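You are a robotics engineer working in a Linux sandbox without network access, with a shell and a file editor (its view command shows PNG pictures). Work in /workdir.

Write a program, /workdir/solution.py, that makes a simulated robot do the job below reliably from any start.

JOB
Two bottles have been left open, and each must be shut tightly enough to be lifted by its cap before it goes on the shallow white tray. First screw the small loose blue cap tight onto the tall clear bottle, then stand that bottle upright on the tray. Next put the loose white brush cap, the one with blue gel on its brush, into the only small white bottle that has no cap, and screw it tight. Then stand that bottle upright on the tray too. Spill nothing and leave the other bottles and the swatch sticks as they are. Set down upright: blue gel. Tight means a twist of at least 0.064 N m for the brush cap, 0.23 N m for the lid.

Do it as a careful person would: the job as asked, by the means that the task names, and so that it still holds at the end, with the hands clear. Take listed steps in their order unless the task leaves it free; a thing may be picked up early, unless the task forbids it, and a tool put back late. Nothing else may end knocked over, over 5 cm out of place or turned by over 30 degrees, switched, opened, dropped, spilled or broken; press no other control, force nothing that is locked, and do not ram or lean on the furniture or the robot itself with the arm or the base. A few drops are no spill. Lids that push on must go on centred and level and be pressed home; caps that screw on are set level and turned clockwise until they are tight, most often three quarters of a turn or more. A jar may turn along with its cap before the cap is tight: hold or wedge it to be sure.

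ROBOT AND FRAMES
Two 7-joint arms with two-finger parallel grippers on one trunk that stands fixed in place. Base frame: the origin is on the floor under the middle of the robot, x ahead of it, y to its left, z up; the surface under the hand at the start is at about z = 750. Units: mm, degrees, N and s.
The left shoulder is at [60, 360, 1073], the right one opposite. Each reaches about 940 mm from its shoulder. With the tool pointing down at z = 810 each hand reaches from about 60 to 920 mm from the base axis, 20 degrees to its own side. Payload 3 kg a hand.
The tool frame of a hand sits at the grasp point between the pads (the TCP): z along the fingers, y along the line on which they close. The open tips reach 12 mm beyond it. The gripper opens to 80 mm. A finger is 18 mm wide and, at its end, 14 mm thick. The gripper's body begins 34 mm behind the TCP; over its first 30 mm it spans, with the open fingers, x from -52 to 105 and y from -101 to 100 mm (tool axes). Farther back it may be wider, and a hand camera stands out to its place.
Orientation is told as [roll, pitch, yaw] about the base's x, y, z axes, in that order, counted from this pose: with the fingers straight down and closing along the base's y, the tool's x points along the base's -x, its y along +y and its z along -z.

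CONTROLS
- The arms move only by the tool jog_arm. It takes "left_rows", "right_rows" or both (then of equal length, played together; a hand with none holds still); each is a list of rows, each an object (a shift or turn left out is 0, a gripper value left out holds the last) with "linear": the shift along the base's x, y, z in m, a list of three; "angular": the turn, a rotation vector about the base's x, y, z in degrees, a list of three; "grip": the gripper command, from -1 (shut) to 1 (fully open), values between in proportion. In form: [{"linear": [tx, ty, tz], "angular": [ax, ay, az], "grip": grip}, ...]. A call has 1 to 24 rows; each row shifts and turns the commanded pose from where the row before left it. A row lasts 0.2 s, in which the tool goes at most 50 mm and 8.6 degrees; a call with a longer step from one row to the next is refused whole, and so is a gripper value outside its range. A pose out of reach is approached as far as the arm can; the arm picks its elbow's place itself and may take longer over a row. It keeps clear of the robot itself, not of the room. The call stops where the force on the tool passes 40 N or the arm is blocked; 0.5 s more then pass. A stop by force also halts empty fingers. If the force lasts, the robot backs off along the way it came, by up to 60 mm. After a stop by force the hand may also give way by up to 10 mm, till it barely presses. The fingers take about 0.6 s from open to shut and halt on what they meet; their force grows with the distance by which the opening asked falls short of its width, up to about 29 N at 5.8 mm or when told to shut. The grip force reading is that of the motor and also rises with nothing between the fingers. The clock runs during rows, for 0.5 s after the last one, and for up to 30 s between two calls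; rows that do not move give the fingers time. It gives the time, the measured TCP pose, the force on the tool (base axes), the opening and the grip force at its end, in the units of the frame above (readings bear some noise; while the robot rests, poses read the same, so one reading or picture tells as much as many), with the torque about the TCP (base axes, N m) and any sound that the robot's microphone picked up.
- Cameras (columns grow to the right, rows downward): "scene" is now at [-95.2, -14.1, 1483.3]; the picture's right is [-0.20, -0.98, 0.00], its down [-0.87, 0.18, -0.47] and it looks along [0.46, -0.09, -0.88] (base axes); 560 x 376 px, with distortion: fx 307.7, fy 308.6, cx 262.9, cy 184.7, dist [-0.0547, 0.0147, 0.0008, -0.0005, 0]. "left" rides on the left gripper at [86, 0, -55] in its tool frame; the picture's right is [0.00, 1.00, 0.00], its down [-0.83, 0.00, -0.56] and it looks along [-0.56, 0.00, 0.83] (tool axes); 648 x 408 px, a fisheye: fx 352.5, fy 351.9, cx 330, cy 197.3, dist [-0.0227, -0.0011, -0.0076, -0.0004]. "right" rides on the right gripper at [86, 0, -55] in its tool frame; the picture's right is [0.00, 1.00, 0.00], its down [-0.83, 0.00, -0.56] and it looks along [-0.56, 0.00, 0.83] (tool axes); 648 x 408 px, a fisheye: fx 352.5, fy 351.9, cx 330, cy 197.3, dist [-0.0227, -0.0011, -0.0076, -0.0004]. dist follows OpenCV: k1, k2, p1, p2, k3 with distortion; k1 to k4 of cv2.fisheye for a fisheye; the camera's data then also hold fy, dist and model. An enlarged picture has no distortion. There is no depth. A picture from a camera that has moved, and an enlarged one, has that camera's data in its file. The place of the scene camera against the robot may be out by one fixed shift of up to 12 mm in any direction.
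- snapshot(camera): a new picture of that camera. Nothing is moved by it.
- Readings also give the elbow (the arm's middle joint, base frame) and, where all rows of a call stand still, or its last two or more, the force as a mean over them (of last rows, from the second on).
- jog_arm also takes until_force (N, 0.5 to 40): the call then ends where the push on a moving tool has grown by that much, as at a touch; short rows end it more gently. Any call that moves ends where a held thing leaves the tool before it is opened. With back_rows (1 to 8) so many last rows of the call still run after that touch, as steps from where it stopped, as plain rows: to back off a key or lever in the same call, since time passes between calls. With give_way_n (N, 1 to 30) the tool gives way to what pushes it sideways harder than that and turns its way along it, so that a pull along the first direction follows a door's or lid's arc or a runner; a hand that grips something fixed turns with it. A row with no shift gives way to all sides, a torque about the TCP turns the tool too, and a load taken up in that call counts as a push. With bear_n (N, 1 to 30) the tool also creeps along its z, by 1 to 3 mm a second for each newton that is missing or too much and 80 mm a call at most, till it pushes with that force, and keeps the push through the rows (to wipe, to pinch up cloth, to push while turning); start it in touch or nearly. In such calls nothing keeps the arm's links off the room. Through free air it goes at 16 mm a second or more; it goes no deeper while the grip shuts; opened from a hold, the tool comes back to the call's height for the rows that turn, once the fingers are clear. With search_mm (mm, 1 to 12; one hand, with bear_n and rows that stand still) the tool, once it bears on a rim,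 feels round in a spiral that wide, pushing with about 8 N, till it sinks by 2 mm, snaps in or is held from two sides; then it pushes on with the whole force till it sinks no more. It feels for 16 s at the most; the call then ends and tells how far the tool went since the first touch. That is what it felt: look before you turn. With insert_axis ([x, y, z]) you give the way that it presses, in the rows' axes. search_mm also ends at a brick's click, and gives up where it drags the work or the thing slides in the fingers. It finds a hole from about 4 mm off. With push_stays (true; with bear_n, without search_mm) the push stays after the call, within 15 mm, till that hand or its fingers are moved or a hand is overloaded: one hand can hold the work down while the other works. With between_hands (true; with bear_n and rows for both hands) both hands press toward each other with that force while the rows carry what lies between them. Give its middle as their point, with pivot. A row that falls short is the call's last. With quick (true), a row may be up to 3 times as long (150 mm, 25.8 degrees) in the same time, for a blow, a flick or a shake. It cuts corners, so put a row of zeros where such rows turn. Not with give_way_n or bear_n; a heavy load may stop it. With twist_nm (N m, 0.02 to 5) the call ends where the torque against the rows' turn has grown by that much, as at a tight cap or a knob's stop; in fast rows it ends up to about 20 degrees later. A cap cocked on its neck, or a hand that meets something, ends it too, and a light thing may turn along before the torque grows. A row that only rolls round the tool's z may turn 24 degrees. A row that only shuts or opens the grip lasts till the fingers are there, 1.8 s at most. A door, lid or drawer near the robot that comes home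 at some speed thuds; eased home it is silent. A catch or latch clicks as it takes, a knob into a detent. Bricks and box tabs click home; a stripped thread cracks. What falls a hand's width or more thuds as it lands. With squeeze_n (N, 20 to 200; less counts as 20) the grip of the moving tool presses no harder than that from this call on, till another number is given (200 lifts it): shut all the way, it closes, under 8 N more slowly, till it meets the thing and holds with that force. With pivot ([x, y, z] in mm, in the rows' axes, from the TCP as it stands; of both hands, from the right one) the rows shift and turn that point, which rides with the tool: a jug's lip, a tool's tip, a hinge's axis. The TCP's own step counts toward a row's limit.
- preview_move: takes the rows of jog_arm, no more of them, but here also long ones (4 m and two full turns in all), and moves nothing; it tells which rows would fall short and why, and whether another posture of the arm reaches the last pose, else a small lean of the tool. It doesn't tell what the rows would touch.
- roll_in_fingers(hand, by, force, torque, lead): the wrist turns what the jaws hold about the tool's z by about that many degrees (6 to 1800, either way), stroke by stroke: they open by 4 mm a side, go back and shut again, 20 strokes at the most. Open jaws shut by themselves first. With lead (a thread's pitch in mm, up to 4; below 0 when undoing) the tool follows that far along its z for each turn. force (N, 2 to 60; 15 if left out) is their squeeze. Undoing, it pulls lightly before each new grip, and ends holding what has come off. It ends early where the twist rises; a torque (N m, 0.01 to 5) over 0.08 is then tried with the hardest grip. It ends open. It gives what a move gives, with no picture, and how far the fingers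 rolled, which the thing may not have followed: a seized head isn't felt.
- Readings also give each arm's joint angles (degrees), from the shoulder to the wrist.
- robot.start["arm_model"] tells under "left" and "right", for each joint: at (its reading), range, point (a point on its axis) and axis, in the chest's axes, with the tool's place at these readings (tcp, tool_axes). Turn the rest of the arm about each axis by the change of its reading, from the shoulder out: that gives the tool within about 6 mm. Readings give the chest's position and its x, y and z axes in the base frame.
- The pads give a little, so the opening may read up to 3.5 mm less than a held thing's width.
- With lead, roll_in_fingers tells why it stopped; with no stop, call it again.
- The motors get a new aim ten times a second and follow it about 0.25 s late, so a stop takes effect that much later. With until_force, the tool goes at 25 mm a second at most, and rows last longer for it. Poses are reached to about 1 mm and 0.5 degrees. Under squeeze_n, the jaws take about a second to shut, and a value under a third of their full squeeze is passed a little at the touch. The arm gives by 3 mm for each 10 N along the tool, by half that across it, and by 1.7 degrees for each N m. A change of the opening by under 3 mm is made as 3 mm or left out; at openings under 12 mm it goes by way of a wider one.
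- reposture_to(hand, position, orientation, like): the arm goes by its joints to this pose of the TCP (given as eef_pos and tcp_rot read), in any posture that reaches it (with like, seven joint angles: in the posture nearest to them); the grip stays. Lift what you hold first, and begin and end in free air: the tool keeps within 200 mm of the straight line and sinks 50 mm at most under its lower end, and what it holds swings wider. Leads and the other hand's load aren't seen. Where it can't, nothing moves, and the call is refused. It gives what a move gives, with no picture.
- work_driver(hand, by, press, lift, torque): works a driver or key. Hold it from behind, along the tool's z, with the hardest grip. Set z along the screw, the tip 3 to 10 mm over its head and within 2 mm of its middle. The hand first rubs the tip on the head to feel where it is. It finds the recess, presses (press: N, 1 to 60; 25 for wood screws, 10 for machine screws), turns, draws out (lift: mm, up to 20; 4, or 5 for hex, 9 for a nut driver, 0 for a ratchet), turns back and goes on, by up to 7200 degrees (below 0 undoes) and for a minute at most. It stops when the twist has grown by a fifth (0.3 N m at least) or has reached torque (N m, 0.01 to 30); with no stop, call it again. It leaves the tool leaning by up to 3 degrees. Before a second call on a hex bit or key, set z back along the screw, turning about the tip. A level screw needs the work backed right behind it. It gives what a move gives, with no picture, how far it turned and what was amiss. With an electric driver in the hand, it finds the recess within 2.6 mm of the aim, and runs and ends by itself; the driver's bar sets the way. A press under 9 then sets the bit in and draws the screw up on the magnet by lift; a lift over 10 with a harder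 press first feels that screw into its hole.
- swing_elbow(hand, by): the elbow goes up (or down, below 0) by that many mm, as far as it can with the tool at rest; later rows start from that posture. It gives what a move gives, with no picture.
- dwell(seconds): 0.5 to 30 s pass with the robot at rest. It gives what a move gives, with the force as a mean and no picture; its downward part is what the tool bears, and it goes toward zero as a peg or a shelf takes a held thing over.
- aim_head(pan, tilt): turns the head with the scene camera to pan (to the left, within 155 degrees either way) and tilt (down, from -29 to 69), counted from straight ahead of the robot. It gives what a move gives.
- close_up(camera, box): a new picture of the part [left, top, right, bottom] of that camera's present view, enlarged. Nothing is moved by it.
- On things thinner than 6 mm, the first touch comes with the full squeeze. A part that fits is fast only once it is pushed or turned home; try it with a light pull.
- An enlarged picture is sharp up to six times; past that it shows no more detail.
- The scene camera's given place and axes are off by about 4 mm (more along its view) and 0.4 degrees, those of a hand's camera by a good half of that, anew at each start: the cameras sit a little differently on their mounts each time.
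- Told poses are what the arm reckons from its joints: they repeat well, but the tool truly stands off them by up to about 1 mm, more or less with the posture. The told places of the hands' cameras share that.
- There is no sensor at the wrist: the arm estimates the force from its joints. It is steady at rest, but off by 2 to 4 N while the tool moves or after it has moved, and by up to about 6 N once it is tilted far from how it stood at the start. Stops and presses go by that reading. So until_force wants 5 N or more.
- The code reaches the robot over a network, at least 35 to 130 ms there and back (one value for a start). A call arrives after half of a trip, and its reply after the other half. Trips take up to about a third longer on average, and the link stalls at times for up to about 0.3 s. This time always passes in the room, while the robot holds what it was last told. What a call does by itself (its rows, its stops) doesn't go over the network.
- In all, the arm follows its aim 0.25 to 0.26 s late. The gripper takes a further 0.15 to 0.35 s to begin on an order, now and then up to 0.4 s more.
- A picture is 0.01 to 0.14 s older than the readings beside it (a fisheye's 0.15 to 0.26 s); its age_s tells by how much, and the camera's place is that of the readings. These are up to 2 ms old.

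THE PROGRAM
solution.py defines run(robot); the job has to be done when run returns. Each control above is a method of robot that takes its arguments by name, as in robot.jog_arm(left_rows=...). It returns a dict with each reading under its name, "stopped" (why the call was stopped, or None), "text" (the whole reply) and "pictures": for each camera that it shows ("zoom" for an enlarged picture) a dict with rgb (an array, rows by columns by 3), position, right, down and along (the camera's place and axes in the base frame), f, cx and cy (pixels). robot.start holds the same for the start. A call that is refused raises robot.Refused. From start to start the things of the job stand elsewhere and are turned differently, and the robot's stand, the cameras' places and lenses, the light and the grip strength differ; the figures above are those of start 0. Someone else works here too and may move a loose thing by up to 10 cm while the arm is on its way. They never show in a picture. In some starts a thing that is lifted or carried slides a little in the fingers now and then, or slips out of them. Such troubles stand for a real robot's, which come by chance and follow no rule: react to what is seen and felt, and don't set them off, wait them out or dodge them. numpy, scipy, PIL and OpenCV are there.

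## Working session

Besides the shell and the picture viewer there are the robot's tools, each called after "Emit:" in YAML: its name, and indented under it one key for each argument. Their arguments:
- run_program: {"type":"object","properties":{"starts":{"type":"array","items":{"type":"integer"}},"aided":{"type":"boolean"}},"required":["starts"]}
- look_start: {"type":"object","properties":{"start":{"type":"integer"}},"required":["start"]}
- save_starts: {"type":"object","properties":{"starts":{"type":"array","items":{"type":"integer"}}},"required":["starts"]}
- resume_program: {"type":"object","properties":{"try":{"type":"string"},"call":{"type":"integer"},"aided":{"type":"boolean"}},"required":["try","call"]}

Start 0 reads:
clock: 0.0
left_eef_pos: [471.0, 312.4, 1069.0]
left_tcp_rot: [0.0, 0.0, 0.0]
left_ft_force: [0.0, 0.0, 0.0]
left_moment: [0.0, 0.0, 0.0]
left_grip_width: 80.1
left_grasp_force: 0.1
left_joint angles: [3.1, -23.1, 3.3, 143.0, 1.5, 60.1, 5.4]
left_elbow: [10.9, 358.0, 1396.0]
right_eef_pos: [515.3, -116.5, 1123.3]
right_tcp_rot: [0.0, 0.0, 0.0]
right_ft_force: [0.0, 0.0, 0.0]
right_moment: [0.0, 0.0, 0.0]
right_grip_width: 80.1
right_grasp_force: 0.1
right_joint angles: [22.0, -7.4, 5.8, 119.2, 0.8, 68.1, 27.5]
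right_elbow: [95.1, -337.0, 1397.0]
chest position: [-0.0, 0.1, 1072.8]
chest axes: [[1.0, 0.0, 0.0], [0.0, 1.0, 0.0], [0.0, 0.0, 1.0]]
head pan, tilt: [-11.5, 62.2]
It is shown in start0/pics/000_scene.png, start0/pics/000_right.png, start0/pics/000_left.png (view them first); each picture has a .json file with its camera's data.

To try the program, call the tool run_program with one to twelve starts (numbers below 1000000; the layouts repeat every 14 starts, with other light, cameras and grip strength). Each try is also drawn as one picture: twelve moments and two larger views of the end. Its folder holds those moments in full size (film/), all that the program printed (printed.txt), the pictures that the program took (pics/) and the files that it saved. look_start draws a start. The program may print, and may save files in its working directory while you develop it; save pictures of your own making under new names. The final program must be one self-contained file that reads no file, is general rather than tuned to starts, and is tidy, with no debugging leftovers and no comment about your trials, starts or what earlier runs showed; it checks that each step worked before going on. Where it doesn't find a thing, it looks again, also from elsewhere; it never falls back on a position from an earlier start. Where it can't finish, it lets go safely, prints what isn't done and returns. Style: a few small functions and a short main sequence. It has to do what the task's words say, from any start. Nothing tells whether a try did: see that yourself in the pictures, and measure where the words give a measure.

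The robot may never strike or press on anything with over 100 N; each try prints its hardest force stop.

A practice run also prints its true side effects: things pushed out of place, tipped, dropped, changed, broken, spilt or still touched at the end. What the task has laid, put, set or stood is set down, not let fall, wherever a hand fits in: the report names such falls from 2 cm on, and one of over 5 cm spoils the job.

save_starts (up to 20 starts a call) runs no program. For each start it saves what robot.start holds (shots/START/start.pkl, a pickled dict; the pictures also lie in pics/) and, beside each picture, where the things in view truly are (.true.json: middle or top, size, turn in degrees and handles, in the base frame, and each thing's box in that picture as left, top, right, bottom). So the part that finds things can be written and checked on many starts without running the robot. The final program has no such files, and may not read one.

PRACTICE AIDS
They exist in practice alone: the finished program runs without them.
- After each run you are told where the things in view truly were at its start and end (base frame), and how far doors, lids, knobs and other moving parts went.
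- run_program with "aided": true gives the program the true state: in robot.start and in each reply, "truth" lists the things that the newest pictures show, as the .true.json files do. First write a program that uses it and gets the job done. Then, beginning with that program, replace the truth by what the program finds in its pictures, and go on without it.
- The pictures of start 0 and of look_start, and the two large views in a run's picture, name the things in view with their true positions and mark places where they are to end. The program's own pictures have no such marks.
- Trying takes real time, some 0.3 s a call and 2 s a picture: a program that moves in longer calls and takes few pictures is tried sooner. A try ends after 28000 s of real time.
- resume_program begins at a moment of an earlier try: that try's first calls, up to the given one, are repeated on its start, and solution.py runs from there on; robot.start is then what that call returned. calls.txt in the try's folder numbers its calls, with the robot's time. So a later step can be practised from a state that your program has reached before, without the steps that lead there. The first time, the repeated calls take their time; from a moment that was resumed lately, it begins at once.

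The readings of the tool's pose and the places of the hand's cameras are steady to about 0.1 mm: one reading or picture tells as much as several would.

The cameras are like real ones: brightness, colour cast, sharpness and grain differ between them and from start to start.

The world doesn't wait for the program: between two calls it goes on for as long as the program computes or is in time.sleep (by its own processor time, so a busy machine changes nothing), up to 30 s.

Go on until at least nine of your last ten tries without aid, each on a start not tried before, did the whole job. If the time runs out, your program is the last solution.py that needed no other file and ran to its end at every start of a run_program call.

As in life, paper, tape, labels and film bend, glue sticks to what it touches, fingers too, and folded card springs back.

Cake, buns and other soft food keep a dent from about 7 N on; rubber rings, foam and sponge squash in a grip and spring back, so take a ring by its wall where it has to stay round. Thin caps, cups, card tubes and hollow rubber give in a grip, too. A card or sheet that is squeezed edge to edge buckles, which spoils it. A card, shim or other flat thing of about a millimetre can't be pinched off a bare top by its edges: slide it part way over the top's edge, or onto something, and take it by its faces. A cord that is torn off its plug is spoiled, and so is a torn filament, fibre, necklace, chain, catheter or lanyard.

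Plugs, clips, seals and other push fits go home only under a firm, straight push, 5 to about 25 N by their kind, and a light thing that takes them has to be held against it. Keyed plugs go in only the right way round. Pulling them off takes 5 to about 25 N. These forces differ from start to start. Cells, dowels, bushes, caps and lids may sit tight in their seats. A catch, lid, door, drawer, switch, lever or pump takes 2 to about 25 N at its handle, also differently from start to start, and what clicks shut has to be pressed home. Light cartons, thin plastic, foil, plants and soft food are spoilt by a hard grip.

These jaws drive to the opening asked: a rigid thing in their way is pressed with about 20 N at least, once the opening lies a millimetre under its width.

```bash
cd /workdir; ls -laR . | head -50; cat start0/pics/*.json; nproc; free -g; python3 -V
```

```text
.:
total 16
drwxr-xr-x  4 agent agent 4096 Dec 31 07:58 .
drwxr-xr-x 22 root  root  4096 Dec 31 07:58 ..
drwxr-xr-x  2 agent agent 4096 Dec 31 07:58 pics
drwxr-xr-x  3 agent agent 4096 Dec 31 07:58 start0

./pics:
total 8
drwxr-xr-x 2 agent agent 4096 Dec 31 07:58 .
drwxr-xr-x 4 agent agent 4096 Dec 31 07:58 ..

./start0:
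total 12
drwxr-xr-x 3 agent agent 4096 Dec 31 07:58 .
drwxr-xr-x 4 agent agent 4096 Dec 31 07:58 ..
drwxr-xr-x 2 agent agent 4096 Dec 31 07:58 pics

./start0/pics:
total 1104
drwxr-xr-x 2 agent agent   4096 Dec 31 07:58 .
drwxr-xr-x 3 agent agent   4096 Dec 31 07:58 ..
-rw-r--r-- 1 agent agent    273 Jan  1  1970 000_left.json
-rw-r--r-- 1 agent agent 387101 Jan  1  1970 000_left.png
-rw-r--r-- 1 agent agent    270 Jan  1  1970 000_right.json
-rw-r--r-- 1 agent agent 378319 Jan  1  1970 000_right.png
-rw-r--r-- 1 agent agent    275 Jan  1  1970 000_scene.json
-rw-r--r-- 1 agent agent 339258 Jan  1  1970 000_scene.png
{"position": [384.6, 312.0, 1123.1], "right": [-0.0007, 1.0, -0.0001], "down": [0.8277, 0.0006, 0.5612], "along": [0.5612, 0.0004, -0.8277], "f": 352.5, "cx": 330.0, "cy": 197.3, "fy": 351.9, "dist": [-0.0227, -0.0011, -0.0076, -0.0004], "model": "fisheye", "age_s": 0.191}{"position": [429.6, -116.8, 1177.3], "right": [0.0004, 1.0, 0.0003], "down": [0.8278, -0.0005, 0.5611], "along": [0.5611, 0.0, -0.8278], "f": 352.5, "cx": 330.0, "cy": 197.3, "fy": 351.9, "dist": [-0.0227, -0.0011, -0.0076, -0.0004], "model": "fisheye", "age_s": 0.174}{"position": [-95.2, -14.1, 1483.3], "right": [-0.1997, -0.9799, 0.0], "down": [-0.8667, 0.1767, -0.4664], "along": [0.457, -0.0932, -0.8846], "f": 307.7, "cx": 262.9, "cy": 184.7, "fy": 308.6, "dist": [-0.0547, 0.0147, 0.0008, -0.0005, 0], "model": "radial", "age_s": 0.022}2
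               total        used        free      shared  buff/cache   available
Mem:               3           0           3           0           0           3
Swap:              0           0           0
Python 3.13.15
```

View /workdir/start0/pics/000_scene.png

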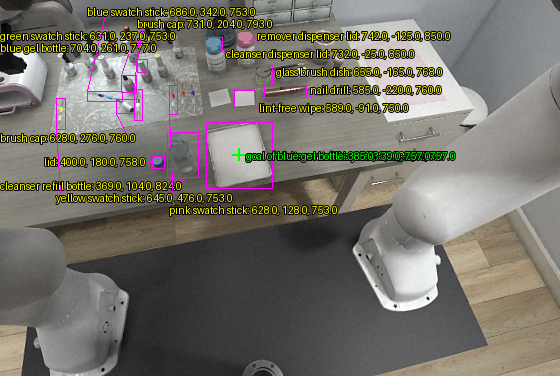

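View /workdir/start0/pics/000_right.png

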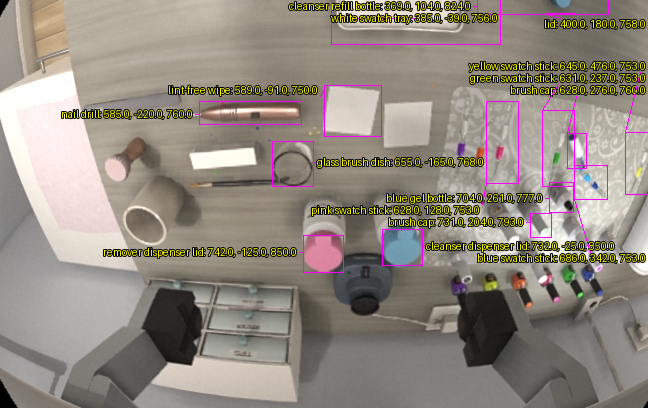

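View /workdir/start0/pics/000_left.png

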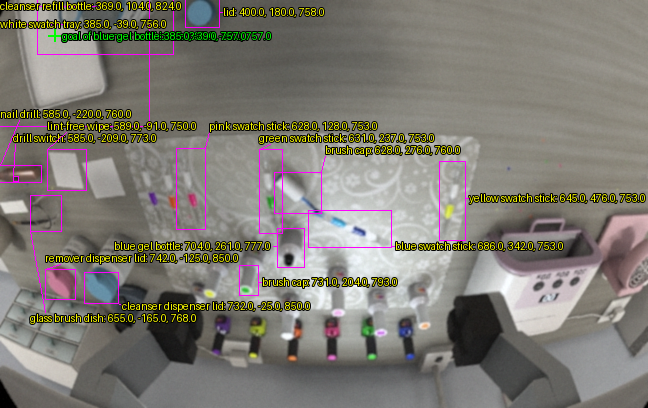

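Emit:
save_starts:
  starts: [0,1,2,3,4,5,6,7,8,9,10,11,12,13,14,15,16,17,18,19]

```text
shots/0: start.pkl, pics/000_scene.true.json, pics/000_right.true.json, pics/000_left.true.json
shots/1: start.pkl, pics/000_scene.true.json, pics/000_right.true.json, pics/000_left.true.json
shots/2: start.pkl, pics/000_scene.true.json, pics/000_right.true.json, pics/000_left.true.json
shots/3: start.pkl, pics/000_scene.true.json, pics/000_right.true.json, pics/000_left.true.json
shots/4: start.pkl, pics/000_scene.true.json, pics/000_right.true.json, pics/000_left.true.json
shots/5: start.pkl, pics/000_scene.true.json, pics/000_right.true.json, pics/000_left.true.json
shots/6: start.pkl, pics/000_scene.true.json, pics/000_right.true.json, pics/000_left.true.json
shots/7: start.pkl, pics/000_scene.true.json, pics/000_right.true.json, pics/000_left.true.json
shots/8: start.pkl, pics/000_scene.true.json, pics/000_right.true.json, pics/000_left.true.json
shots/9: start.pkl, pics/000_scene.true.json, pics/000_right.true.json, pics/000_left.true.json
shots/10: start.pkl, pics/000_scene.true.json, pics/000_right.true.json, pics/000_left.true.json
shots/11: start.pkl, pics/000_scene.true.json, pics/000_right.true.json, pics/000_left.true.json
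shots/12: start.pkl, pics/000_scene.true.json, pics/000_right.true.json, pics/000_left.true.json
shots/13: start.pkl, pics/000_scene.true.json, pics/000_right.true.json, pics/000_left.true.json
shots/14: start.pkl, pics/000_scene.true.json, pics/000_right.true.json, pics/000_left.true.json
shots/15: start.pkl, pics/000_scene.true.json, pics/000_right.true.json, pics/000_left.true.json
shots/16: start.pkl, pics/000_scene.true.json, pics/000_right.true.json, pics/000_left.true.json
shots/17: start.pkl, pics/000_scene.true.json, pics/000_right.true.json, pics/000_left.true.json
shots/18: start.pkl, pics/000_scene.true.json, pics/000_right.true.json, pics/000_left.true.json
shots/19: start.pkl, pics/000_scene.true.json, pics/000_right.true.json, pics/000_left.true.json
```

```bash
cd /workdir; ls -R shots | head -40
```

```text
shots:
0
1
10
11
12
13
14
15
16
17
18
19
2
3
4
5
6
7
8
9

shots/0:
pics
start.pkl

shots/0/pics:
000_left.json
000_left.png
000_left.true.json
000_right.json
000_right.png
000_right.true.json
000_scene.json
000_scene.png
000_scene.true.json

shots/1:
pics
start.pkl
```

```bash
cd /workdir; cat shots/0/pics/000_scene.true.json; echo; python3 -c "
import pickle
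d=pickle.load(open('shots/0/start.pkl','rb'))
for k,v in d.items():
    if k=='pictures':
        for c,p in v.items(): print(c,{a:(b if a!='rgb' else b.shape) for a,b in p.items()})
    else: print(repr(k),v)
"
```

```text
{"time_s": 0.0, "things": [{"name": "cleanser refill bottle", "centre": [369.0, 104.0, 824.0], "size": [56.0, 56.0, 148.0], "yaw": 104.0, "tilt": 0, "foot_top_z": [750.0, 898.0], "box": [167, 132, 198, 177]}, {"name": "white swatch tray", "centre": [385.0, -39.0, 756.0], "size": [190.0, 150.0, 12.0], "yaw": 3.0, "tilt": 0, "foot_top_z": [750.0, 762.0], "box": [206, 122, 272, 188]}, {"name": "blue gel bottle", "centre": [704.0, 261.0, 777.0], "size": [33.0, 33.0, 52.0], "yaw": -4.0, "tilt": 0, "foot_top_z": [751.0, 804.0], "box": [121, 75, 136, 92]}, {"name": "lid", "centre": [400.0, 180.0, 758.0], "size": [28.0, 28.0, 16.0], "yaw": -90.0, "tilt": 0, "foot_top_z": [750.0, 766.0], "box": [152, 156, 164, 168]}, {"name": "brush cap", "centre": [628.0, 276.0, 760.0], "size": [19.0, 19.0, 70.0], "yaw": -47.0, "tilt": 91, "foot_top_z": [748.0, 773.0], "box": [116, 99, 134, 113]}, {"name": "remover dispenser lid", "centre": [742.0, -125.0, 850.0], "handles": [[713.0, -125.0, 852.0]], "moves": "turns", "axis": [0.0, 1.0, 0.0], "pivot": [772.0, -125.0, 850.0], "now": 0.0, "shut_open": [0.0, 125.0], "box": [237, 31, 253, 45]}, {"name": "green swatch stick", "centre": [631.0, 237.0, 753.0], "size": [126.0, 12.0, 4.0], "yaw": -177.0, "tilt": 0, "foot_top_z": [751.0, 755.0], "box": [134, 89, 142, 120]}, {"name": "cleanser dispenser lid", "centre": [732.0, -25.0, 850.0], "handles": [[703.0, -25.0, 852.0]], "moves": "turns", "axis": [0.0, 1.0, 0.0], "pivot": [762.0, -25.0, 850.0], "now": 0.0, "shut_open": [0.0, 125.0], "box": [205, 37, 222, 51]}, {"name": "drill switch",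 "centre": [585.0, -209.0, 773.0], "handles": [[585.0, -209.0, 774.0]], "moves": "slides", "axis": [0.0, -1.0, 0.0], "now": 0.0, "shut_open": [0.0, 7.0]}, {"name": "lint-free wipe", "centre": [589.0, -91.0, 750.0], "corners": [[623.0, -64.0, 751.0], [561.0, -56.0, 750.0], [555.0, -118.0, 751.0], [617.0, -126.0, 750.0]], "top_z": 751.0, "own_corners": [[561.0, -56.0, 750.0], [555.0, -118.0, 751.0], [617.0, -126.0, 750.0], [623.0, -64.0, 751.0]], "lies_open": 1.0, "box": [234, 90, 255, 107]}, {"name": "brush cap", "centre": [731.0, 204.0, 793.0], "size": [19.0, 19.0, 70.0], "yaw": -117.0, "tilt": 0, "foot_top_z": [758.0, 828.0], "box": [137, 59, 147, 72]}, {"name": "blue swatch stick", "centre": [686.0, 342.0, 753.0], "size": [126.0, 12.0, 4.0], "yaw": -119.0, "tilt": 0, "foot_top_z": [751.0, 755.0], "box": [87, 91, 122, 101]}, {"name": "nail drill", "centre": [585.0, -220.0, 760.0], "size": [130.0, 21.0, 21.0], "yaw": -90.0, "tilt": 0, "foot_top_z": [750.0, 771.0], "box": [264, 85, 306, 97]}, {"name": "glass brush dish", "centre": [655.0, -165.0, 768.0], "size": [52.0, 51.0, 36.0], "yaw": -90.0, "tilt": 0, "foot_top_z": [750.0, 786.0], "box": [255, 65, 272, 85]}, {"name": "yellow swatch stick", "centre": [645.0, 476.0, 753.0], "size": [126.0, 12.0, 4.0], "yaw": 179.0, "tilt": 0, "foot_top_z": [751.0, 755.0], "box": [56, 98, 65, 129]}, {"name": "pink swatch stick", "centre": [628.0, 128.0, 753.0], "size": [126.0, 12.0, 4.0], "yaw": -179.0, "tilt": 0, "foot_top_z": [751.0, 755.0], "box": [169, 85, 177, 114]}]}
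'stopped' None
'text' clock: 0.0
left_eef_pos: [471.0, 312.4, 1069.0]
left_tcp_rot: [0.0, 0.0, 0.0]
left_ft_force: [0.0, 0.0, 0.0]
left_moment: [0.0, 0.0, 0.0]
left_grip_width: 80.1
left_grasp_force: 0.1
left_joint angles: [3.1, -23.1, 3.3, 143.0, 1.5, 60.1, 5.4]
left_elbow: [10.9, 358.0, 1396.0]
right_eef_pos: [515.3, -116.5, 1123.3]
right_tcp_rot: [0.0, 0.0, 0.0]
right_ft_force: [0.0, 0.0, 0.0]
right_moment: [0.0, 0.0, 0.0]
right_grip_width: 80.1
right_grasp_force: 0.1
right_joint angles: [22.0, -7.4, 5.8, 119.2, 0.8, 68.1, 27.5]
right_elbow: [95.1, -337.0, 1397.0]
chest position: [-0.0, 0.1, 1072.8]
chest axes: [[1.0, 0.0, 0.0], [0.0, 1.0, 0.0], [0.0, 0.0, 1.0]]
head pan, tilt: [-11.5, 62.2]
'clock' 0.0
'left_eef_pos' [471.0, 312.4, 1069.0]
'left_tcp_rot' [0.0, 0.0, 0.0]
'left_ft_force' [0.0, 0.0, 0.0]
'left_moment' [0.0, 0.0, 0.0]
'left_grip_width' 80.1
'left_grasp_force' 0.1
'left_joint angles' [3.1, -23.1, 3.3, 143.0, 1.5, 60.1, 5.4]
'left_elbow' [10.9, 358.0, 1396.0]
'right_eef_pos' [515.3, -116.5, 1123.3]
'right_tcp_rot' [0.0, 0.0, 0.0]
'right_ft_force' [0.0, 0.0, 0.0]
'right_moment' [0.0, 0.0, 0.0]
'right_grip_width' 80.1
'right_grasp_force' 0.1
'right_joint angles' [22.0, -7.4, 5.8, 119.2, 0.8, 68.1, 27.5]
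'right_elbow' [95.1, -337.0, 1397.0]
'chest position' [-0.0, 0.1, 1072.8]
'chest axes' [[1.0, 0.0, 0.0], [0.0, 1.0, 0.0], [0.0, 0.0, 1.0]]
'head pan, tilt' [-11.5, 62.2]
scene {'position': array([ -95.2,  -14.1, 1483.3]), 'right': array([-0.1997, -0.9799,  0.    ]), 'down': array([-0.8667,  0.1767, -0.4664]), 'along': array([ 0.457 , -0.0932, -0.8846]), 'f': 307.7, 'cx': 262.9, 'cy': 184.7, 'fy': 308.6, 'dist': array([-0.0547,  0.0147,  0.0008, -0.0005,  0.    ]), 'model': 'radial', 'age_s': 0.022, 'rgb': (376, 560, 3)}
right {'position': array([ 429.6, -116.8, 1177.3]), 'right': array([4.e-04, 1.e+00, 3.e-04]), 'down': array([ 8.278e-01, -5.000e-04,  5.611e-01]), 'along': array([ 0.5611,  0.    , -0.8278]), 'f': 352.5, 'cx': 330.0, 'cy': 197.3, 'fy': 351.9, 'dist': array([-0.0227, -0.0011, -0.0076, -0.0004]), 'model': 'fisheye', 'age_s': 0.174, 'rgb': (408, 648, 3)}
left {'position': array([ 384.6,  312. , 1123.1]), 'right': array([-7.e-04,  1.e+00, -1.e-04]), 'down': array([8.277e-01, 6.000e-04, 5.612e-01]), 'along': array([ 5.612e-01,  4.000e-04, -8.277e-01]), 'f': 352.5, 'cx': 330.0, 'cy': 197.3, 'fy': 351.9, 'dist': array([-0.0227, -0.0011, -0.0076, -0.0004]), 'model': 'fisheye', 'age_s': 0.191, 'rgb': (408, 648, 3)}
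'arm_model' {'left': {'at': [3.07, -23.13, 3.31, 143.04, 1.52, 60.08, 5.39], 'range': [[-164.0, 164.0], [-99.0, 99.0], [-164.0, 164.0], [6.0, 174.0], [-164.0, 164.0], [-33.0, 179.0], [-209.0, 119.0]], 'point': [[60.0, 360.0, 0.0], [60.0, 360.0, 0.0], [-64.0, 366.6, 290.6], [11.4, 357.8, 322.9], [383.5, 320.7, 202.8], [383.5, 320.7, 202.8], [471.1, 312.5, 95.8]], 'axis': [[0.0, 0.0, -1.0], [0.0535, 0.9986, 0.0], [0.3923, -0.021, -0.9196], [0.1064, 0.9941, 0.0227], [-0.8628, 0.081, 0.499], [0.0933, 0.9956, -0.0002], [0.0002, 0.0002, 1.0]], 'slides': [False, False, False, False, False, False, False], 'tcp': [471.1, 312.5, -4.2], 'tool_axes': [[-1.0, -0.0006, 0.0002], [-0.0006, 1.0, -0.0002], [-0.0002, -0.0002, -1.0]]}, 'right': {'at': [22.03, -7.4, 5.84, 119.25, 0.82, 68.13, 27.53], 'range': [[-164.0, 164.0], [-99.0, 99.0], [-164.0, 164.0], [6.0, 174.0], [-164.0, 164.0], [-33.0, 179.0], [-209.0, 119.0]], 'point': [[60.0, -360.0, 0.0], [60.0, -360.0, 0.0], [22.3, -375.3, 313.4], [94.6, -336.9, 323.9], [437.3, -157.0, 257.3], [437.3, -157.0, 257.3], [515.3, -116.4, 150.3]], 'axis': [[0.0, 0.0, 1.0], [-0.3751, 0.927, 0.0], [-0.1194, -0.0483, 0.9917], [-0.4668, 0.8843, -0.0131], [0.8229, 0.4288, -0.3728], [-0.4621, 0.8868, 0.0001], [-0.0003, 0.0, -1.0]], 'slides': [False, False, False, False, False, False, False], 'tcp': [515.3, -116.4, 50.3], 'tool_axes': [[-1.0, 0.0001, 0.0003], [0.0001, 1.0, 0.0], [-0.0003, 0.0, -1.0]]}}
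```

```bash
cd /workdir; mkdir -p v; python3 -c "
from PIL import Image
ims=[Image.open(f'shots/{i}/pics/000_scene.png') for i in range(14)]
print([i.size for i in ims])
W=Image.new('RGB',(640*3,420*3))
for k in range(9): W.paste(ims[k],(k%3*640,k//3*420))
W.save('v/a.png')
W=Image.new('RGB',(640*3,420*2))
for k in range(5): W.paste(ims[k+9],(k%3*640,k//3*420))
W.save('v/b.png')
"; pip list 2>/dev/null
```

```text
[(560, 376), (560, 376), (560, 376), (560, 376), (560, 376), (560, 376), (560, 376), (560, 376), (560, 376), (560, 376), (560, 376), (560, 376), (560, 376), (560, 376)]
```

View /workdir/v/a.png

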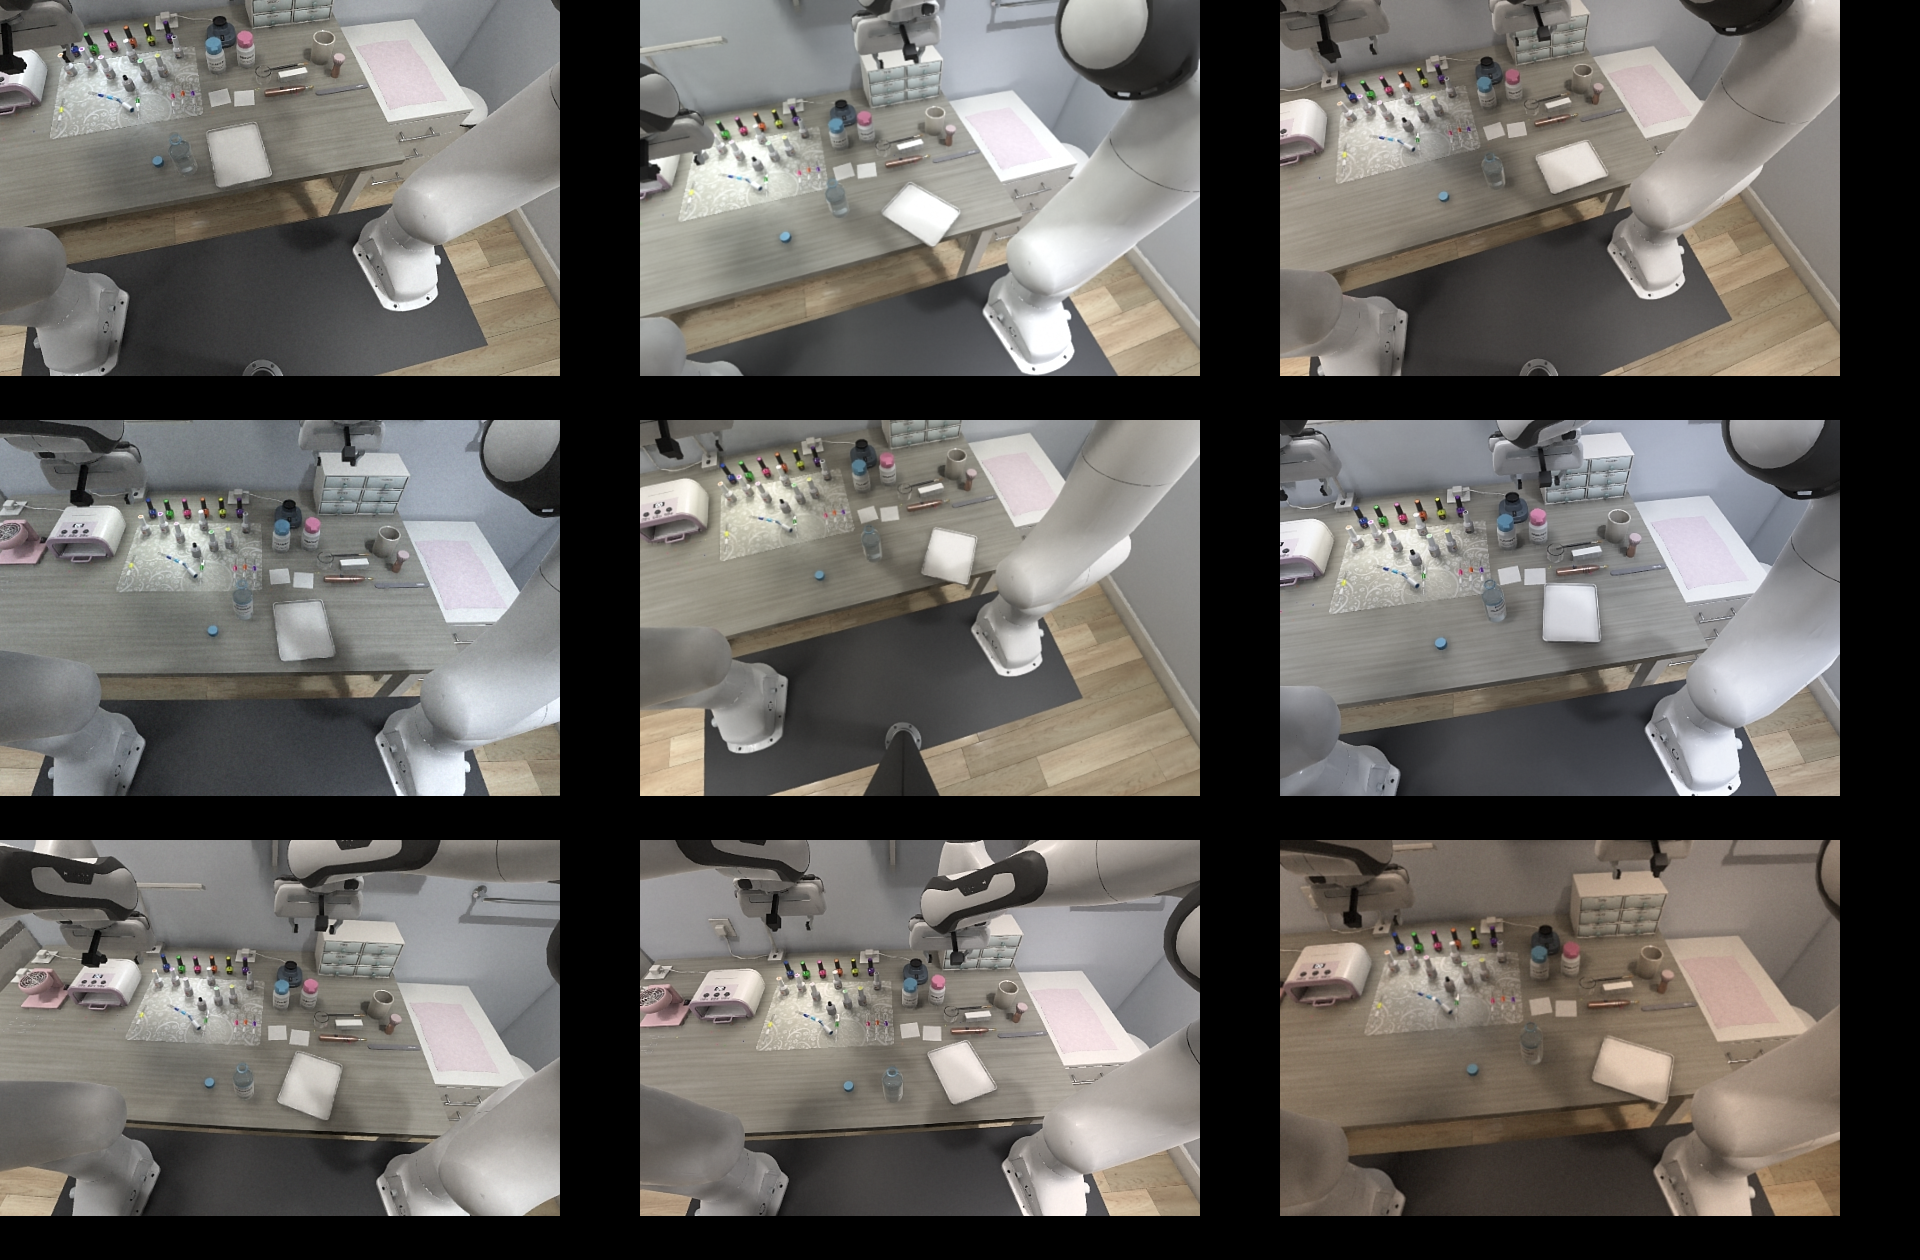

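```bash
cd /workdir; python3 -c "
import json,pickle
for s in range(20):
    T={}
    for c in ['scene','left','right']:
        for t in json.load(open(f'shots/{s}/pics/000_{c}.true.json'))['things']:
            T[(t['name'],tuple(t['centre']))]=t
    d=pickle.load(open(f'shots/{s}/start.pkl','rb'))
    print(s,d['left_eef_pos'],d['right_eef_pos'],d['head pan, tilt'],d['chest position'],d['pictures']['scene']['position'],d['pictures']['scene']['f'],d['pictures']['left']['f'],d['pictures']['right']['f'])
    o=''
    for (n,c),t in T.items():
        if n in('cleanser refill bottle','white swatch tray','blue gel bottle','lid','brush cap','green swatch stick','blue swatch stick'):
            o+=' %s %s y%d;'%(n[:7],[int(x) for x in c],t['yaw'])
    if s<14: print('    ',o)
    if s in(0,5,15): print({n:t.get('size') for (n,c),t in T.items()})
"; python3 -c "import cv2,scipy,numpy;print(cv2.__version__,scipy.__version__,numpy.__version__)"; python3 -c "import matplotlib"
```

```text
0 [471.0, 312.4, 1069.0] [515.3, -116.5, 1123.3] [-11.5, 62.2] [-0.0, 0.1, 1072.8] [ -95.2  -14.1 1483.3] 307.7 352.5 352.5
      cleanse [369, 104, 824] y104; white s [385, -39, 756] y3; blue ge [704, 261, 777] y-4; lid [400, 180, 758] y-90; brush c [628, 276, 760] y-47; green s [631, 237, 753] y-177; brush c [731, 204, 793] y-117; blue sw [686, 342, 753] y-119;
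{'cleanser refill bottle': [56.0, 56.0, 148.0], 'white swatch tray': [190.0, 150.0, 12.0], 'blue gel bottle': [33.0, 33.0, 52.0], 'lid': [28.0, 28.0, 16.0], 'brush cap': [19.0, 19.0, 70.0], 'remover dispenser lid': None, 'green swatch stick': [126.0, 12.0, 4.0], 'cleanser dispenser lid': None, 'drill switch': None, 'lint-free wipe': None, 'blue swatch stick': [126.0, 12.0, 4.0], 'nail drill': [130.0, 21.0, 21.0], 'glass brush dish': [52.0, 51.0, 36.0], 'yellow swatch stick': [126.0, 12.0, 4.0], 'pink swatch stick': [126.0, 12.0, 4.0]}
1 [471.1, 329.8, 1033.2] [587.4, -208.8, 1119.3] [-15.5, 50.9] [0.0, 0.1, 1072.9] [ -82.6  -22.6 1498.6] 295.8 352.5 352.5
      cleanse [451, 18, 824] y153; white s [374, -210, 756] y-143; blue ge [704, 261, 777] y-4; brush c [628, 276, 760] y-47; lid [400, 180, 758] y-90; green s [631, 237, 753] y-177; blue sw [686, 342, 753] y-119; brush c [731, 204, 793] y-117;
2 [552.5, 202.2, 1111.4] [591.4, -220.1, 1037.3] [-17.8, 60.4] [0.1, -0.1, 1072.8] [ -94.8  -22.3 1485.6] 278.3 352.5 352.5
      cleanse [355, -28, 824] y35; white s [340, -265, 756] y-86; blue ge [654, 211, 777] y-4; brush c [681, 154, 793] y-117;
3 [501.5, 336.4, 1083.5] [661.1, -200.2, 1080.7] [-0.8, 54.6] [-0.0, -0.1, 1073.0] [-8.3900e+01 -1.2000e+00  1.4934e+03] 302.7 352.5 352.5
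      cleanse [416, 45, 824] y-96; white s [356, -121, 756] y-176; blue ge [654, 211, 777] y-4; brush c [578, 226, 760] y-47;
4 [512.8, 274.4, 1106.6] [633.5, -218.2, 1038.0] [-15.0, 66.6] [-0.1, -0.2, 1073.1] [-102.2  -16.6 1478.2] 263.9 352.5 352.5
      cleanse [382, -49, 824] y140; white s [315, -287, 756] y149; blue ge [654, 211, 777] y-4;
5 [573.6, 397.2, 1081.9] [584.3, -111.3, 1037.4] [-9.0, 54.2] [0.0, 0.1, 1072.9] [ -84.3  -12.6 1493.9] 324.4 352.5 352.5
      cleanse [422, 34, 824] y-53; white s [394, -168, 756] y-11; blue ge [654, 261, 777] y-4; brush c [725, 326, 793] y-102;
{'cleanser refill bottle': [56.0, 56.0, 148.0], 'white swatch tray': [190.0, 150.0, 12.0], 'blue gel bottle': [33.0, 33.0, 52.0], 'remover dispenser lid': None, 'cleanser dispenser lid': None, 'remover dispenser': [58.0, 59.0, 101.0], 'cleanser dispenser': [58.0, 59.0, 101.0], 'glass brush dish': [52.0, 51.0, 36.0], 'drill switch': None, 'lint-free wipe': None, 'nail drill': [130.0, 21.0, 21.0], 'buffing block': [92.0, 25.0, 25.0], 'brush cap': [19.0, 19.0, 70.0], 'nail art brush': [155.0, 8.0, 8.0], 'mixer switch': None}
6 [457.4, 385.7, 1079.2] [549.2, -90.0, 1121.2] [2.9, 50.3] [-0.0, 0.2, 1073.0] [ -79.     4.3 1499.5] 276.4 352.5 352.5
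      cleanse [283, 75, 824] y-85; white s [317, -119, 756] y-19; blue ge [604, 261, 777] y-4; brush c [528, 276, 760] y-47; brush c [675, 326, 793] y-102; blue sw [586, 342, 753] y-119; green s [531, 237, 753] y-177; brush c [631, 204, 793] y-117;
7 [584.7, 247.0, 1113.0] [523.0, -159.0, 1039.5] [-3.5, 50.4] [0.0, -0.2, 1072.9] [ -79.1   -5.2 1499.4] 273.7 352.5 352.5
      cleanse [272, 0, 824] y96; white s [336, -210, 756] y-163; blue ge [604, 211, 777] y-4; brush c [675, 276, 793] y-102; brush c [631, 154, 793] y-117;
8 [581.9, 305.2, 1062.0] [592.8, -290.0, 1134.8] [-5.5, 52.0] [-0.2, 0.1, 1073.0] [ -81.2   -8.  1497. ] 323.4 352.5 352.5
      cleanse [380, -27, 824] y-138; white s [314, -286, 756] y-117; blue ge [654, 211, 777] y-4; brush c [725, 276, 793] y-102; brush c [681, 154, 793] y-117; blue sw [636, 292, 753] y-119; brush c [578, 226, 760] y-47; brush c [778, 340, 793] y-100; brush c [765, 405, 793] y-102; green s [581, 187, 753] y-177; brush c [788, 200, 793] y-74;
9 [485.9, 177.5, 1098.5] [622.8, -293.5, 1070.0] [-16.0, 43.5] [0.1, 0.0, 1072.9] [ -75.4  -25.5 1510.1] 242.6 352.5 352.5
      cleanse [383, -39, 824] y38; white s [387, -210, 756] y100; blue ge [704, 161, 777] y-4;
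10 [566.3, 368.8, 1061.3] [407.4, -45.9, 1064.4] [-4.7, 53.3] [0.1, 0.1, 1073.1] [ -82.5   -6.8 1495.2] 280.8 352.5 352.5
      cleanse [421, 64, 824] y111; white s [366, -94, 756] y-93; blue ge [654, 261, 777] y-4; brush c [725, 326, 793] y-102; blue sw [636, 342, 753] y-119; brush c [578, 276, 760] y-47; brush c [681, 204, 793] y-117; brush c [778, 390, 793] y-100; brush c [765, 455, 793] y-102; green s [581, 237, 753] y-177;
11 [516.8, 264.3, 1073.3] [584.6, -200.5, 1093.9] [-18.2, 57.1] [-0.0, -0.1, 1073.1] [ -90.7  -24.  1490. ] 290.9 352.5 352.5
      cleanse [445, 41, 824] y-162; white s [364, -247, 756] y159; blue ge [654, 261, 777] y-4; brush c [681, 204, 793] y-117; brush c [578, 276, 760] y-47; green s [581, 237, 753] y-177; brush c [694, 151, 793] y-50; brush c [725, 326, 793] y-102; blue sw [636, 342, 753] y-119;
12 [481.6, 302.2, 1082.2] [552.2, -188.7, 1107.7] [-19.2, 52.4] [0.0, 0.2, 1073.0] [ -85.7  -27.2 1496.6] 306.7 352.5 352.5
      cleanse [361, 5, 824] y-90; white s [304, -243, 756] y101; blue ge [654, 261, 777] y-4; brush c [578, 276, 760] y-47; green s [581, 237, 753] y-177; brush c [681, 204, 793] y-117; blue sw [636, 342, 753] y-119; brush c [725, 326, 793] y-102;
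13 [549.0, 261.9, 1053.2] [489.9, -192.0, 1035.4] [-9.4, 45.7] [0.1, 0.1, 1073.0] [ -75.3  -14.7 1506.5] 317.5 352.5 352.5
      cleanse [512, -15, 824] y25; white s [364, -207, 756] y-107; blue ge [704, 211, 777] y-4; brush c [628, 226, 760] y-47; green s [631, 187, 753] y-177; brush c [731, 154, 793] y-117; blue sw [686, 292, 753] y-119; brush c [775, 275, 793] y-102;
14 [456.0, 327.3, 1032.2] [620.5, -42.5, 1110.8] [5.7, 59.9] [-0.0, -0.0, 1073.1] [ -91.     7.3 1486.3] 270.9 352.5 352.5
15 [467.1, 298.7, 1063.0] [661.9, -156.1, 1057.6] [-18.4, 54.9] [-0.2, -0.0, 1073.0] [ -88.2  -25.2 1493. ] 243.9 352.5 352.5
{'cleanser refill bottle': [56.0, 56.0, 148.0], 'white swatch tray': [190.0, 150.0, 12.0], 'blue gel bottle': [33.0, 33.0, 52.0], 'remover dispenser lid': None, 'cleanser dispenser lid': None, 'remover dispenser': [58.0, 59.0, 101.0], 'glass brush dish': [52.0, 51.0, 36.0], 'drill switch': None, 'cleanser dispenser': [58.0, 59.0, 101.0], 'nail drill': [130.0, 21.0, 21.0], 'buffing block': [92.0, 25.0, 25.0], 'nail art brush': [155.0, 8.0, 8.0], 'lint-free wipe': None, 'lid': [28.0, 28.0, 16.0], 'brush cap': [19.0, 19.0, 70.0], 'mixer switch': None}
16 [482.9, 178.2, 1102.2] [492.1, -200.1, 1115.4] [-20.5, 52.3] [0.0, -0.0, 1073.1] [ -86.4  -29.1 1496.7] 304.7 352.5 352.5
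17 [499.2, 309.5, 1085.7] [562.2, -147.0, 1127.9] [-4.5, 53.8] [-0.1, 0.0, 1073.0] [ -83.1   -6.4 1494.5] 310.0 352.5 352.5
18 [618.2, 202.7, 1089.5] [519.4, -162.3, 1029.8] [1.4, 60.1] [-0.1, -0.0, 1073.0] [ -90.9    1.7 1485.9] 292.7 352.5 352.5
19 [481.8, 311.2, 1123.4] [568.7, -108.0, 1095.0] [-8.7, 60.1] [0.0, 0.1, 1073.0] [ -91.8  -11.1 1485.9] 243.1 352.5 352.5
4.12.0 1.16.1 2.3.5Traceback (most recent call last):
  File "<string>", line 1, in <module>
    import matplotlib
ModuleNotFoundError: No module named 'matplotlib'
```

Emit:
look_start:
  start: 3

```text
clock: 0.0
left_eef_pos: [501.5, 336.4, 1083.5]
left_tcp_rot: [0.0, 0.0, 0.0]
left_ft_force: [0.0, 0.0, 0.0]
left_moment: [0.0, 0.0, 0.0]
left_grip_width: 80.1
left_grasp_force: 0.0
left_joint angles: [1.5, -18.7, 1.4, 136.8, 0.5, 61.9, 2.6]
left_elbow: [37.0, 359.1, 1398.9]
right_eef_pos: [661.1, -200.2, 1080.7]
right_tcp_rot: [0.0, 0.0, 0.0]
right_ft_force: [0.0, 0.0, 0.0]
right_moment: [0.0, 0.0, 0.0]
right_grip_width: 80.1
right_grasp_force: 0.1
right_joint angles: [10.8, 12.4, 4.5, 100.9, -1.1, 66.7, 15.6]
right_elbow: [205.0, -326.1, 1363.9]
chest position: [-0.0, -0.1, 1073.0]
chest axes: [[1.0, -0.0002, 0.0], [0.0002, 1.0, 0.0], [0.0, 0.0, 1.0]]
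head pan, tilt: [-0.8, 54.6]
pictures: runs/002_start3/pics/000_scene.png, runs/002_start3/pics/000_right.png, runs/002_start3/pics/000_left.png
```

```bash
cd /workdir; mkdir -p dev; cat > dev/base0.py <<'EOF'
import numpy as np, cv2, pickle, time
from scipy.spatial.transform import Rotation as Rot
DOWN = np.diag([-1.0, 1.0, -1.0])
def rpy(r,p,y): return Rot.from_euler('xyz',[r,p,y],degrees=True).as_matrix()@DOWN
class Bot:
    def __init__(s, robot):
        s.r=robot; s.last=robot.start
    def call(s,name,**k):
        o=getattr(s.r,name)(**k)
        if 'left_eef_pos' in o: s.last=o
        return o
    def pos(s,h): return np.array(s.last[h+'_eef_pos'],float)
    def rot(s,h): return rpy(*s.last[h+'_tcp_rot'])
    def rows(s,h,p,R=None,grip=None,step=45,ang=8):
        d=np.array(p,float)-s.pos(h)
        a=np.zeros(3) if R is None else Rot.from_matrix(R@s.rot(h).T).as_rotvec(degrees=True)
        n=max(1,int(np.ceil(max(np.linalg.norm(d)/step,np.linalg.norm(a)/ang))))
        row={'linear':list(d/n/1000),'angular':list(a/n)}
        if grip is not None: row['grip']=grip
        return [dict(row) for _ in range(n)]
    def move(s,h,p,R=None,grip=None,step=45,ang=8,**k):
        rows=s.rows(h,p,R,grip,step,ang)
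        for i in range(0,len(rows),24):
            o=s.call('jog_arm',**{h+'_rows':rows[i:i+24]},**k)
            if o['stopped']: print('STOP',o['stopped']); break
        return o
    def show(s,h,tag=''):
        L=s.last
        print(tag,h,'t',L['clock'],L[h+'_eef_pos'],L[h+'_tcp_rot'],'F',L[h+'_ft_force'],'M',L[h+'_moment'],'w',L[h+'_grip_width'],L[h+'_grasp_force'],'q',L[h+'_joint angles'],L['stopped'])
EOF
cat dev/base0.py > solution.py; cat >> solution.py <<'EOF'
def run(robot):
    b=Bot(robot)
    print(robot.start.get('truth'))
    o=b.move('left',[640,260,900],rpy(0,0,0))
    print(o['text']); print(list(o.keys()), list(o['pictures']))
    o=b.call('snapshot',camera='left'); print(o['text'],list(o.keys()))
    o=b.call('close_up',camera='left',box=[230,20,430,220]); print(o['text'],{k:(v if k!='rgb' else v.shape) for k,v in o['pictures']['zoom'].items()})
    o=b.move('left',[640,260,880],rpy(0,34,0))
    o=b.call('snapshot',camera='left')
    o=b.call('close_up',camera='left',box=[230,100,430,300])
    o=b.move('left',[420,130,980],rpy(0,20,0))
    o=b.call('snapshot',camera='left')
    o=b.call('close_up',camera='scene',box=[140,110,220,190])
    o=b.call('close_up',camera='scene',box=[90,55,160,125])
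    o=b.call('close_up',camera='scene',box=[130,100,290,200]); print(o['text'],{k:(v if k!='rgb' else v.shape) for k,v in o['pictures']['zoom'].items()})
    print(o.get('truth'))
    o=b.call('preview_move',right_rows=b.rows('right',[369,0,820],rpy(90,0,0),step=500,ang=90)); print(o)
EOF
```

```text
(no output)
```

Emit:
run_program:
  starts: [0]
  aided: true

```text
start 0: the program ran to its end; ended at 7 s after 12 calls; force stops 0; side effects: none; picture: runs/003_start0/film.png
truly, at the start (base frame, mm): cleanser refill bottle middle [369.0, 104.0, 824.0], turned 104.0 degrees; white swatch tray middle [385.0, -39.0, 756.0], turned 3.0 degrees; blue gel bottle middle [704.0, 261.0, 777.0], turned -4.0 degrees; lid middle [400.0, 180.0, 758.0], turned -90.0 degrees; brush cap middle [628.0, 276.0, 760.0], turned -47.0 degrees; remover dispenser lid middle [742.0, -125.0, 850.0], turned to 0.0 degrees (shut 0.0, open 125.0); green swatch stick middle [631.0, 237.0, 753.0], turned -177.0 degrees; cleanser dispenser lid middle [732.0, -25.0, 850.0], turned to 0.0 degrees (shut 0.0, open 125.0); drill switch middle [585.0, -209.0, 773.0], slid to 0.0 (shut 0.0, open 7.0); lint-free wipe middle [589.0, -91.0, 750.0], its own corners [[561.0, -56.0, 750.0], [555.0, -118.0, 751.0], [617.0, -126.0, 750.0], [623.0, -64.0, 751.0]], 100% lying open; brush cap middle [731.0, 204.0, 793.0], turned -117.0 degrees; blue swatch stick middle [686.0, 342.0, 753.0], turned -119.0 degrees; nail drill middle [585.0, -220.0, 760.0], turned -90.0 degrees; glass brush dish middle [655.0, -165.0, 768.0], turned -90.0 degrees; yellow swatch stick middle [645.0, 476.0, 753.0], turned 179.0 degrees; pink swatch stick middle [628.0, 128.0, 753.0], turned -179.0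 degrees
truly, at the end (base frame, mm): cleanser refill bottle middle [369.0, 104.0, 824.0], turned 104.0 degrees; white swatch tray middle [385.0, -39.0, 756.0], turned 3.0 degrees; blue gel bottle middle [704.0, 261.0, 777.0], turned -4.0 degrees; lid middle [400.0, 180.0, 758.0], turned -90.0 degrees; pink swatch stick middle [628.0, 128.0, 753.0], turned -179.0 degrees; orange swatch stick middle [632.0, 97.0, 753.0], turned 178.0 degrees; purple swatch stick middle [626.0, 65.0, 753.0], turned -178.0 degrees; brush cap middle [628.0, 276.0, 760.0], turned -47.0 degrees; green swatch stick middle [631.0, 237.0, 753.0], turned -177.0 degrees; lint-free wipe middle [606.0, -16.0, 750.0], its own corners [[572.0, 13.0, 750.0], [578.0, -48.0, 750.0], [640.0, -45.0, 750.0], [634.0, 17.0, 750.0]], 100% lying open; remover dispenser lid middle [742.0, -125.0, 850.0], turned to 0.0 degrees (shut 0.0, open 125.0); cleanser dispenser lid middle [732.0, -25.0, 850.0], turned to 0.0 degrees (shut 0.0, open 125.0); lint-free wipe middle [589.0, -91.0, 750.0], its own corners [[561.0, -56.0, 750.0], [555.0, -118.0, 751.0], [617.0, -126.0, 750.0], [623.0, -64.0, 751.0]], 100% lying open; brush cap middle [731.0, 204.0, 793.0], turned -117.0 degrees; brush cap middle [743.0, 151.0, 793.0], turned -50.0 degrees; drill switch middle [585.0, -209.0, 773.0], slid to 0.0 (shut 0.0, open 7.0)
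truly, parts that move: remover dispenser lid turns from 0 (shut) to 125 (open) degrees: 0 at the start, 0 to 0 on the way, 0 at the end; cleanser dispenser lid turns from 0 (shut) to 125 (open) degrees: 0 at the start, 0 to 0 on the way, 0 at the end; drill switch slides from 0 (shut) to 7 (open) mm: 0 at the start, 0 to 0 on the way, 0 at the end
, 261.0, 777.0], 'size': [33.0, 33.0, 52.0], 'yaw': -4.0, 'tilt': 0, 'foot_top_z': [751.0, 804.0]}, {'name': 'lid', 'centre': [400.0, 180.0, 758.0], 'size': [28.0, 28.0, 16.0], 'yaw': -90.0, 'tilt': 0, 'foot_top_z': [750.0, 766.0]}, {'name': 'pink swatch stick', 'centre': [628.0, 128.0, 753.0], 'size': [126.0, 12.0, 4.0], 'yaw': -179.0, 'tilt': 0, 'foot_top_z': [751.0, 755.0]}, {'name': 'orange swatch stick', 'centre': [632.0, 97.0, 753.0], 'size': [126.0, 12.0, 4.0], 'yaw': 178.0, 'tilt': 0, 'foot_top_z': [751.0, 755.0]}, {'name': 'purple swatch stick', 'centre': [626.0, 65.0, 753.0], 'size': [126.0, 12.0, 4.0], 'yaw': -178.0, 'tilt': 0, 'foot_top_z': [751.0, 755.0]}, {'name': 'brush cap', 'centre': [628.0, 276.0, 760.0], 'size': [19.0, 19.0, 70.0], 'yaw': -47.0, 'tilt': 91, 'foot_top_z': [748.0, 773.0]}, {'name': 'green swatch stick', 'centre': [631.0, 237.0, 753.0], 'size': [126.0, 12.0, 4.0], 'yaw': -177.0, 'tilt': 0, 'foot_top_z': [751.0, 755.0]}, {'name': 'lint-free wipe', 'centre': [606.0, -16.0, 750.0], 'corners': [[640.0, -45.0, 750.0], [634.0, 17.0, 750.0], [572.0, 13.0, 750.0], [578.0, -48.0, 750.0]], 'top_z': 750.0, 'own_corners': [[572.0, 13.0, 750.0], [578.0, -48.0, 750.0], [640.0, -45.0, 750.0], [634.0, 17.0, 750.0]], 'lies_open': 1.0}, {'name': 'remover dispenser lid', 'centre': [742.0, -125.0, 850.0], 'handles': [[713.0, -125.0, 852.0]], 'moves': 'turns', 'axis': [0.0, 1.0, 0.0], 'pivot': [772.0, -125.0, 850.0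], 'now': 0.0, 'shut_open': [0.0, 125.0]}, {'name': 'cleanser dispenser lid', 'centre': [732.0, -25.0, 850.0], 'handles': [[703.0, -25.0, 852.0]], 'moves': 'turns', 'axis': [0.0, 1.0, 0.0], 'pivot': [762.0, -25.0, 850.0], 'now': 0.0, 'shut_open': [0.0, 125.0]}, {'name': 'lint-free wipe', 'centre': [589.0, -91.0, 750.0], 'corners': [[623.0, -64.0, 751.0], [561.0, -56.0, 750.0], [555.0, -118.0, 751.0], [617.0, -126.0, 750.0]], 'top_z': 751.0, 'own_corners': [[561.0, -56.0, 750.0], [555.0, -118.0, 751.0], [617.0, -126.0, 750.0], [623.0, -64.0, 751.0]], 'lies_open': 1.0}, {'name': 'brush cap', 'centre': [731.0, 204.0, 793.0], 'size': [19.0, 19.0, 70.0], 'yaw': -117.0, 'tilt': 0, 'foot_top_z': [758.0, 828.0]}, {'name': 'brush cap', 'centre': [743.0, 151.0, 793.0], 'size': [19.0, 19.0, 70.0], 'yaw': -50.0, 'tilt': 0, 'foot_top_z': [758.0, 828.0]}, {'name': 'drill switch', 'centre': [585.0, -209.0, 773.0], 'handles': [[585.0, -209.0, 774.0]], 'moves': 'slides', 'axis': [0.0, -1.0, 0.0], 'now': 0.0, 'shut_open': [0.0, 7.0]}], 'pictures': {}}
```

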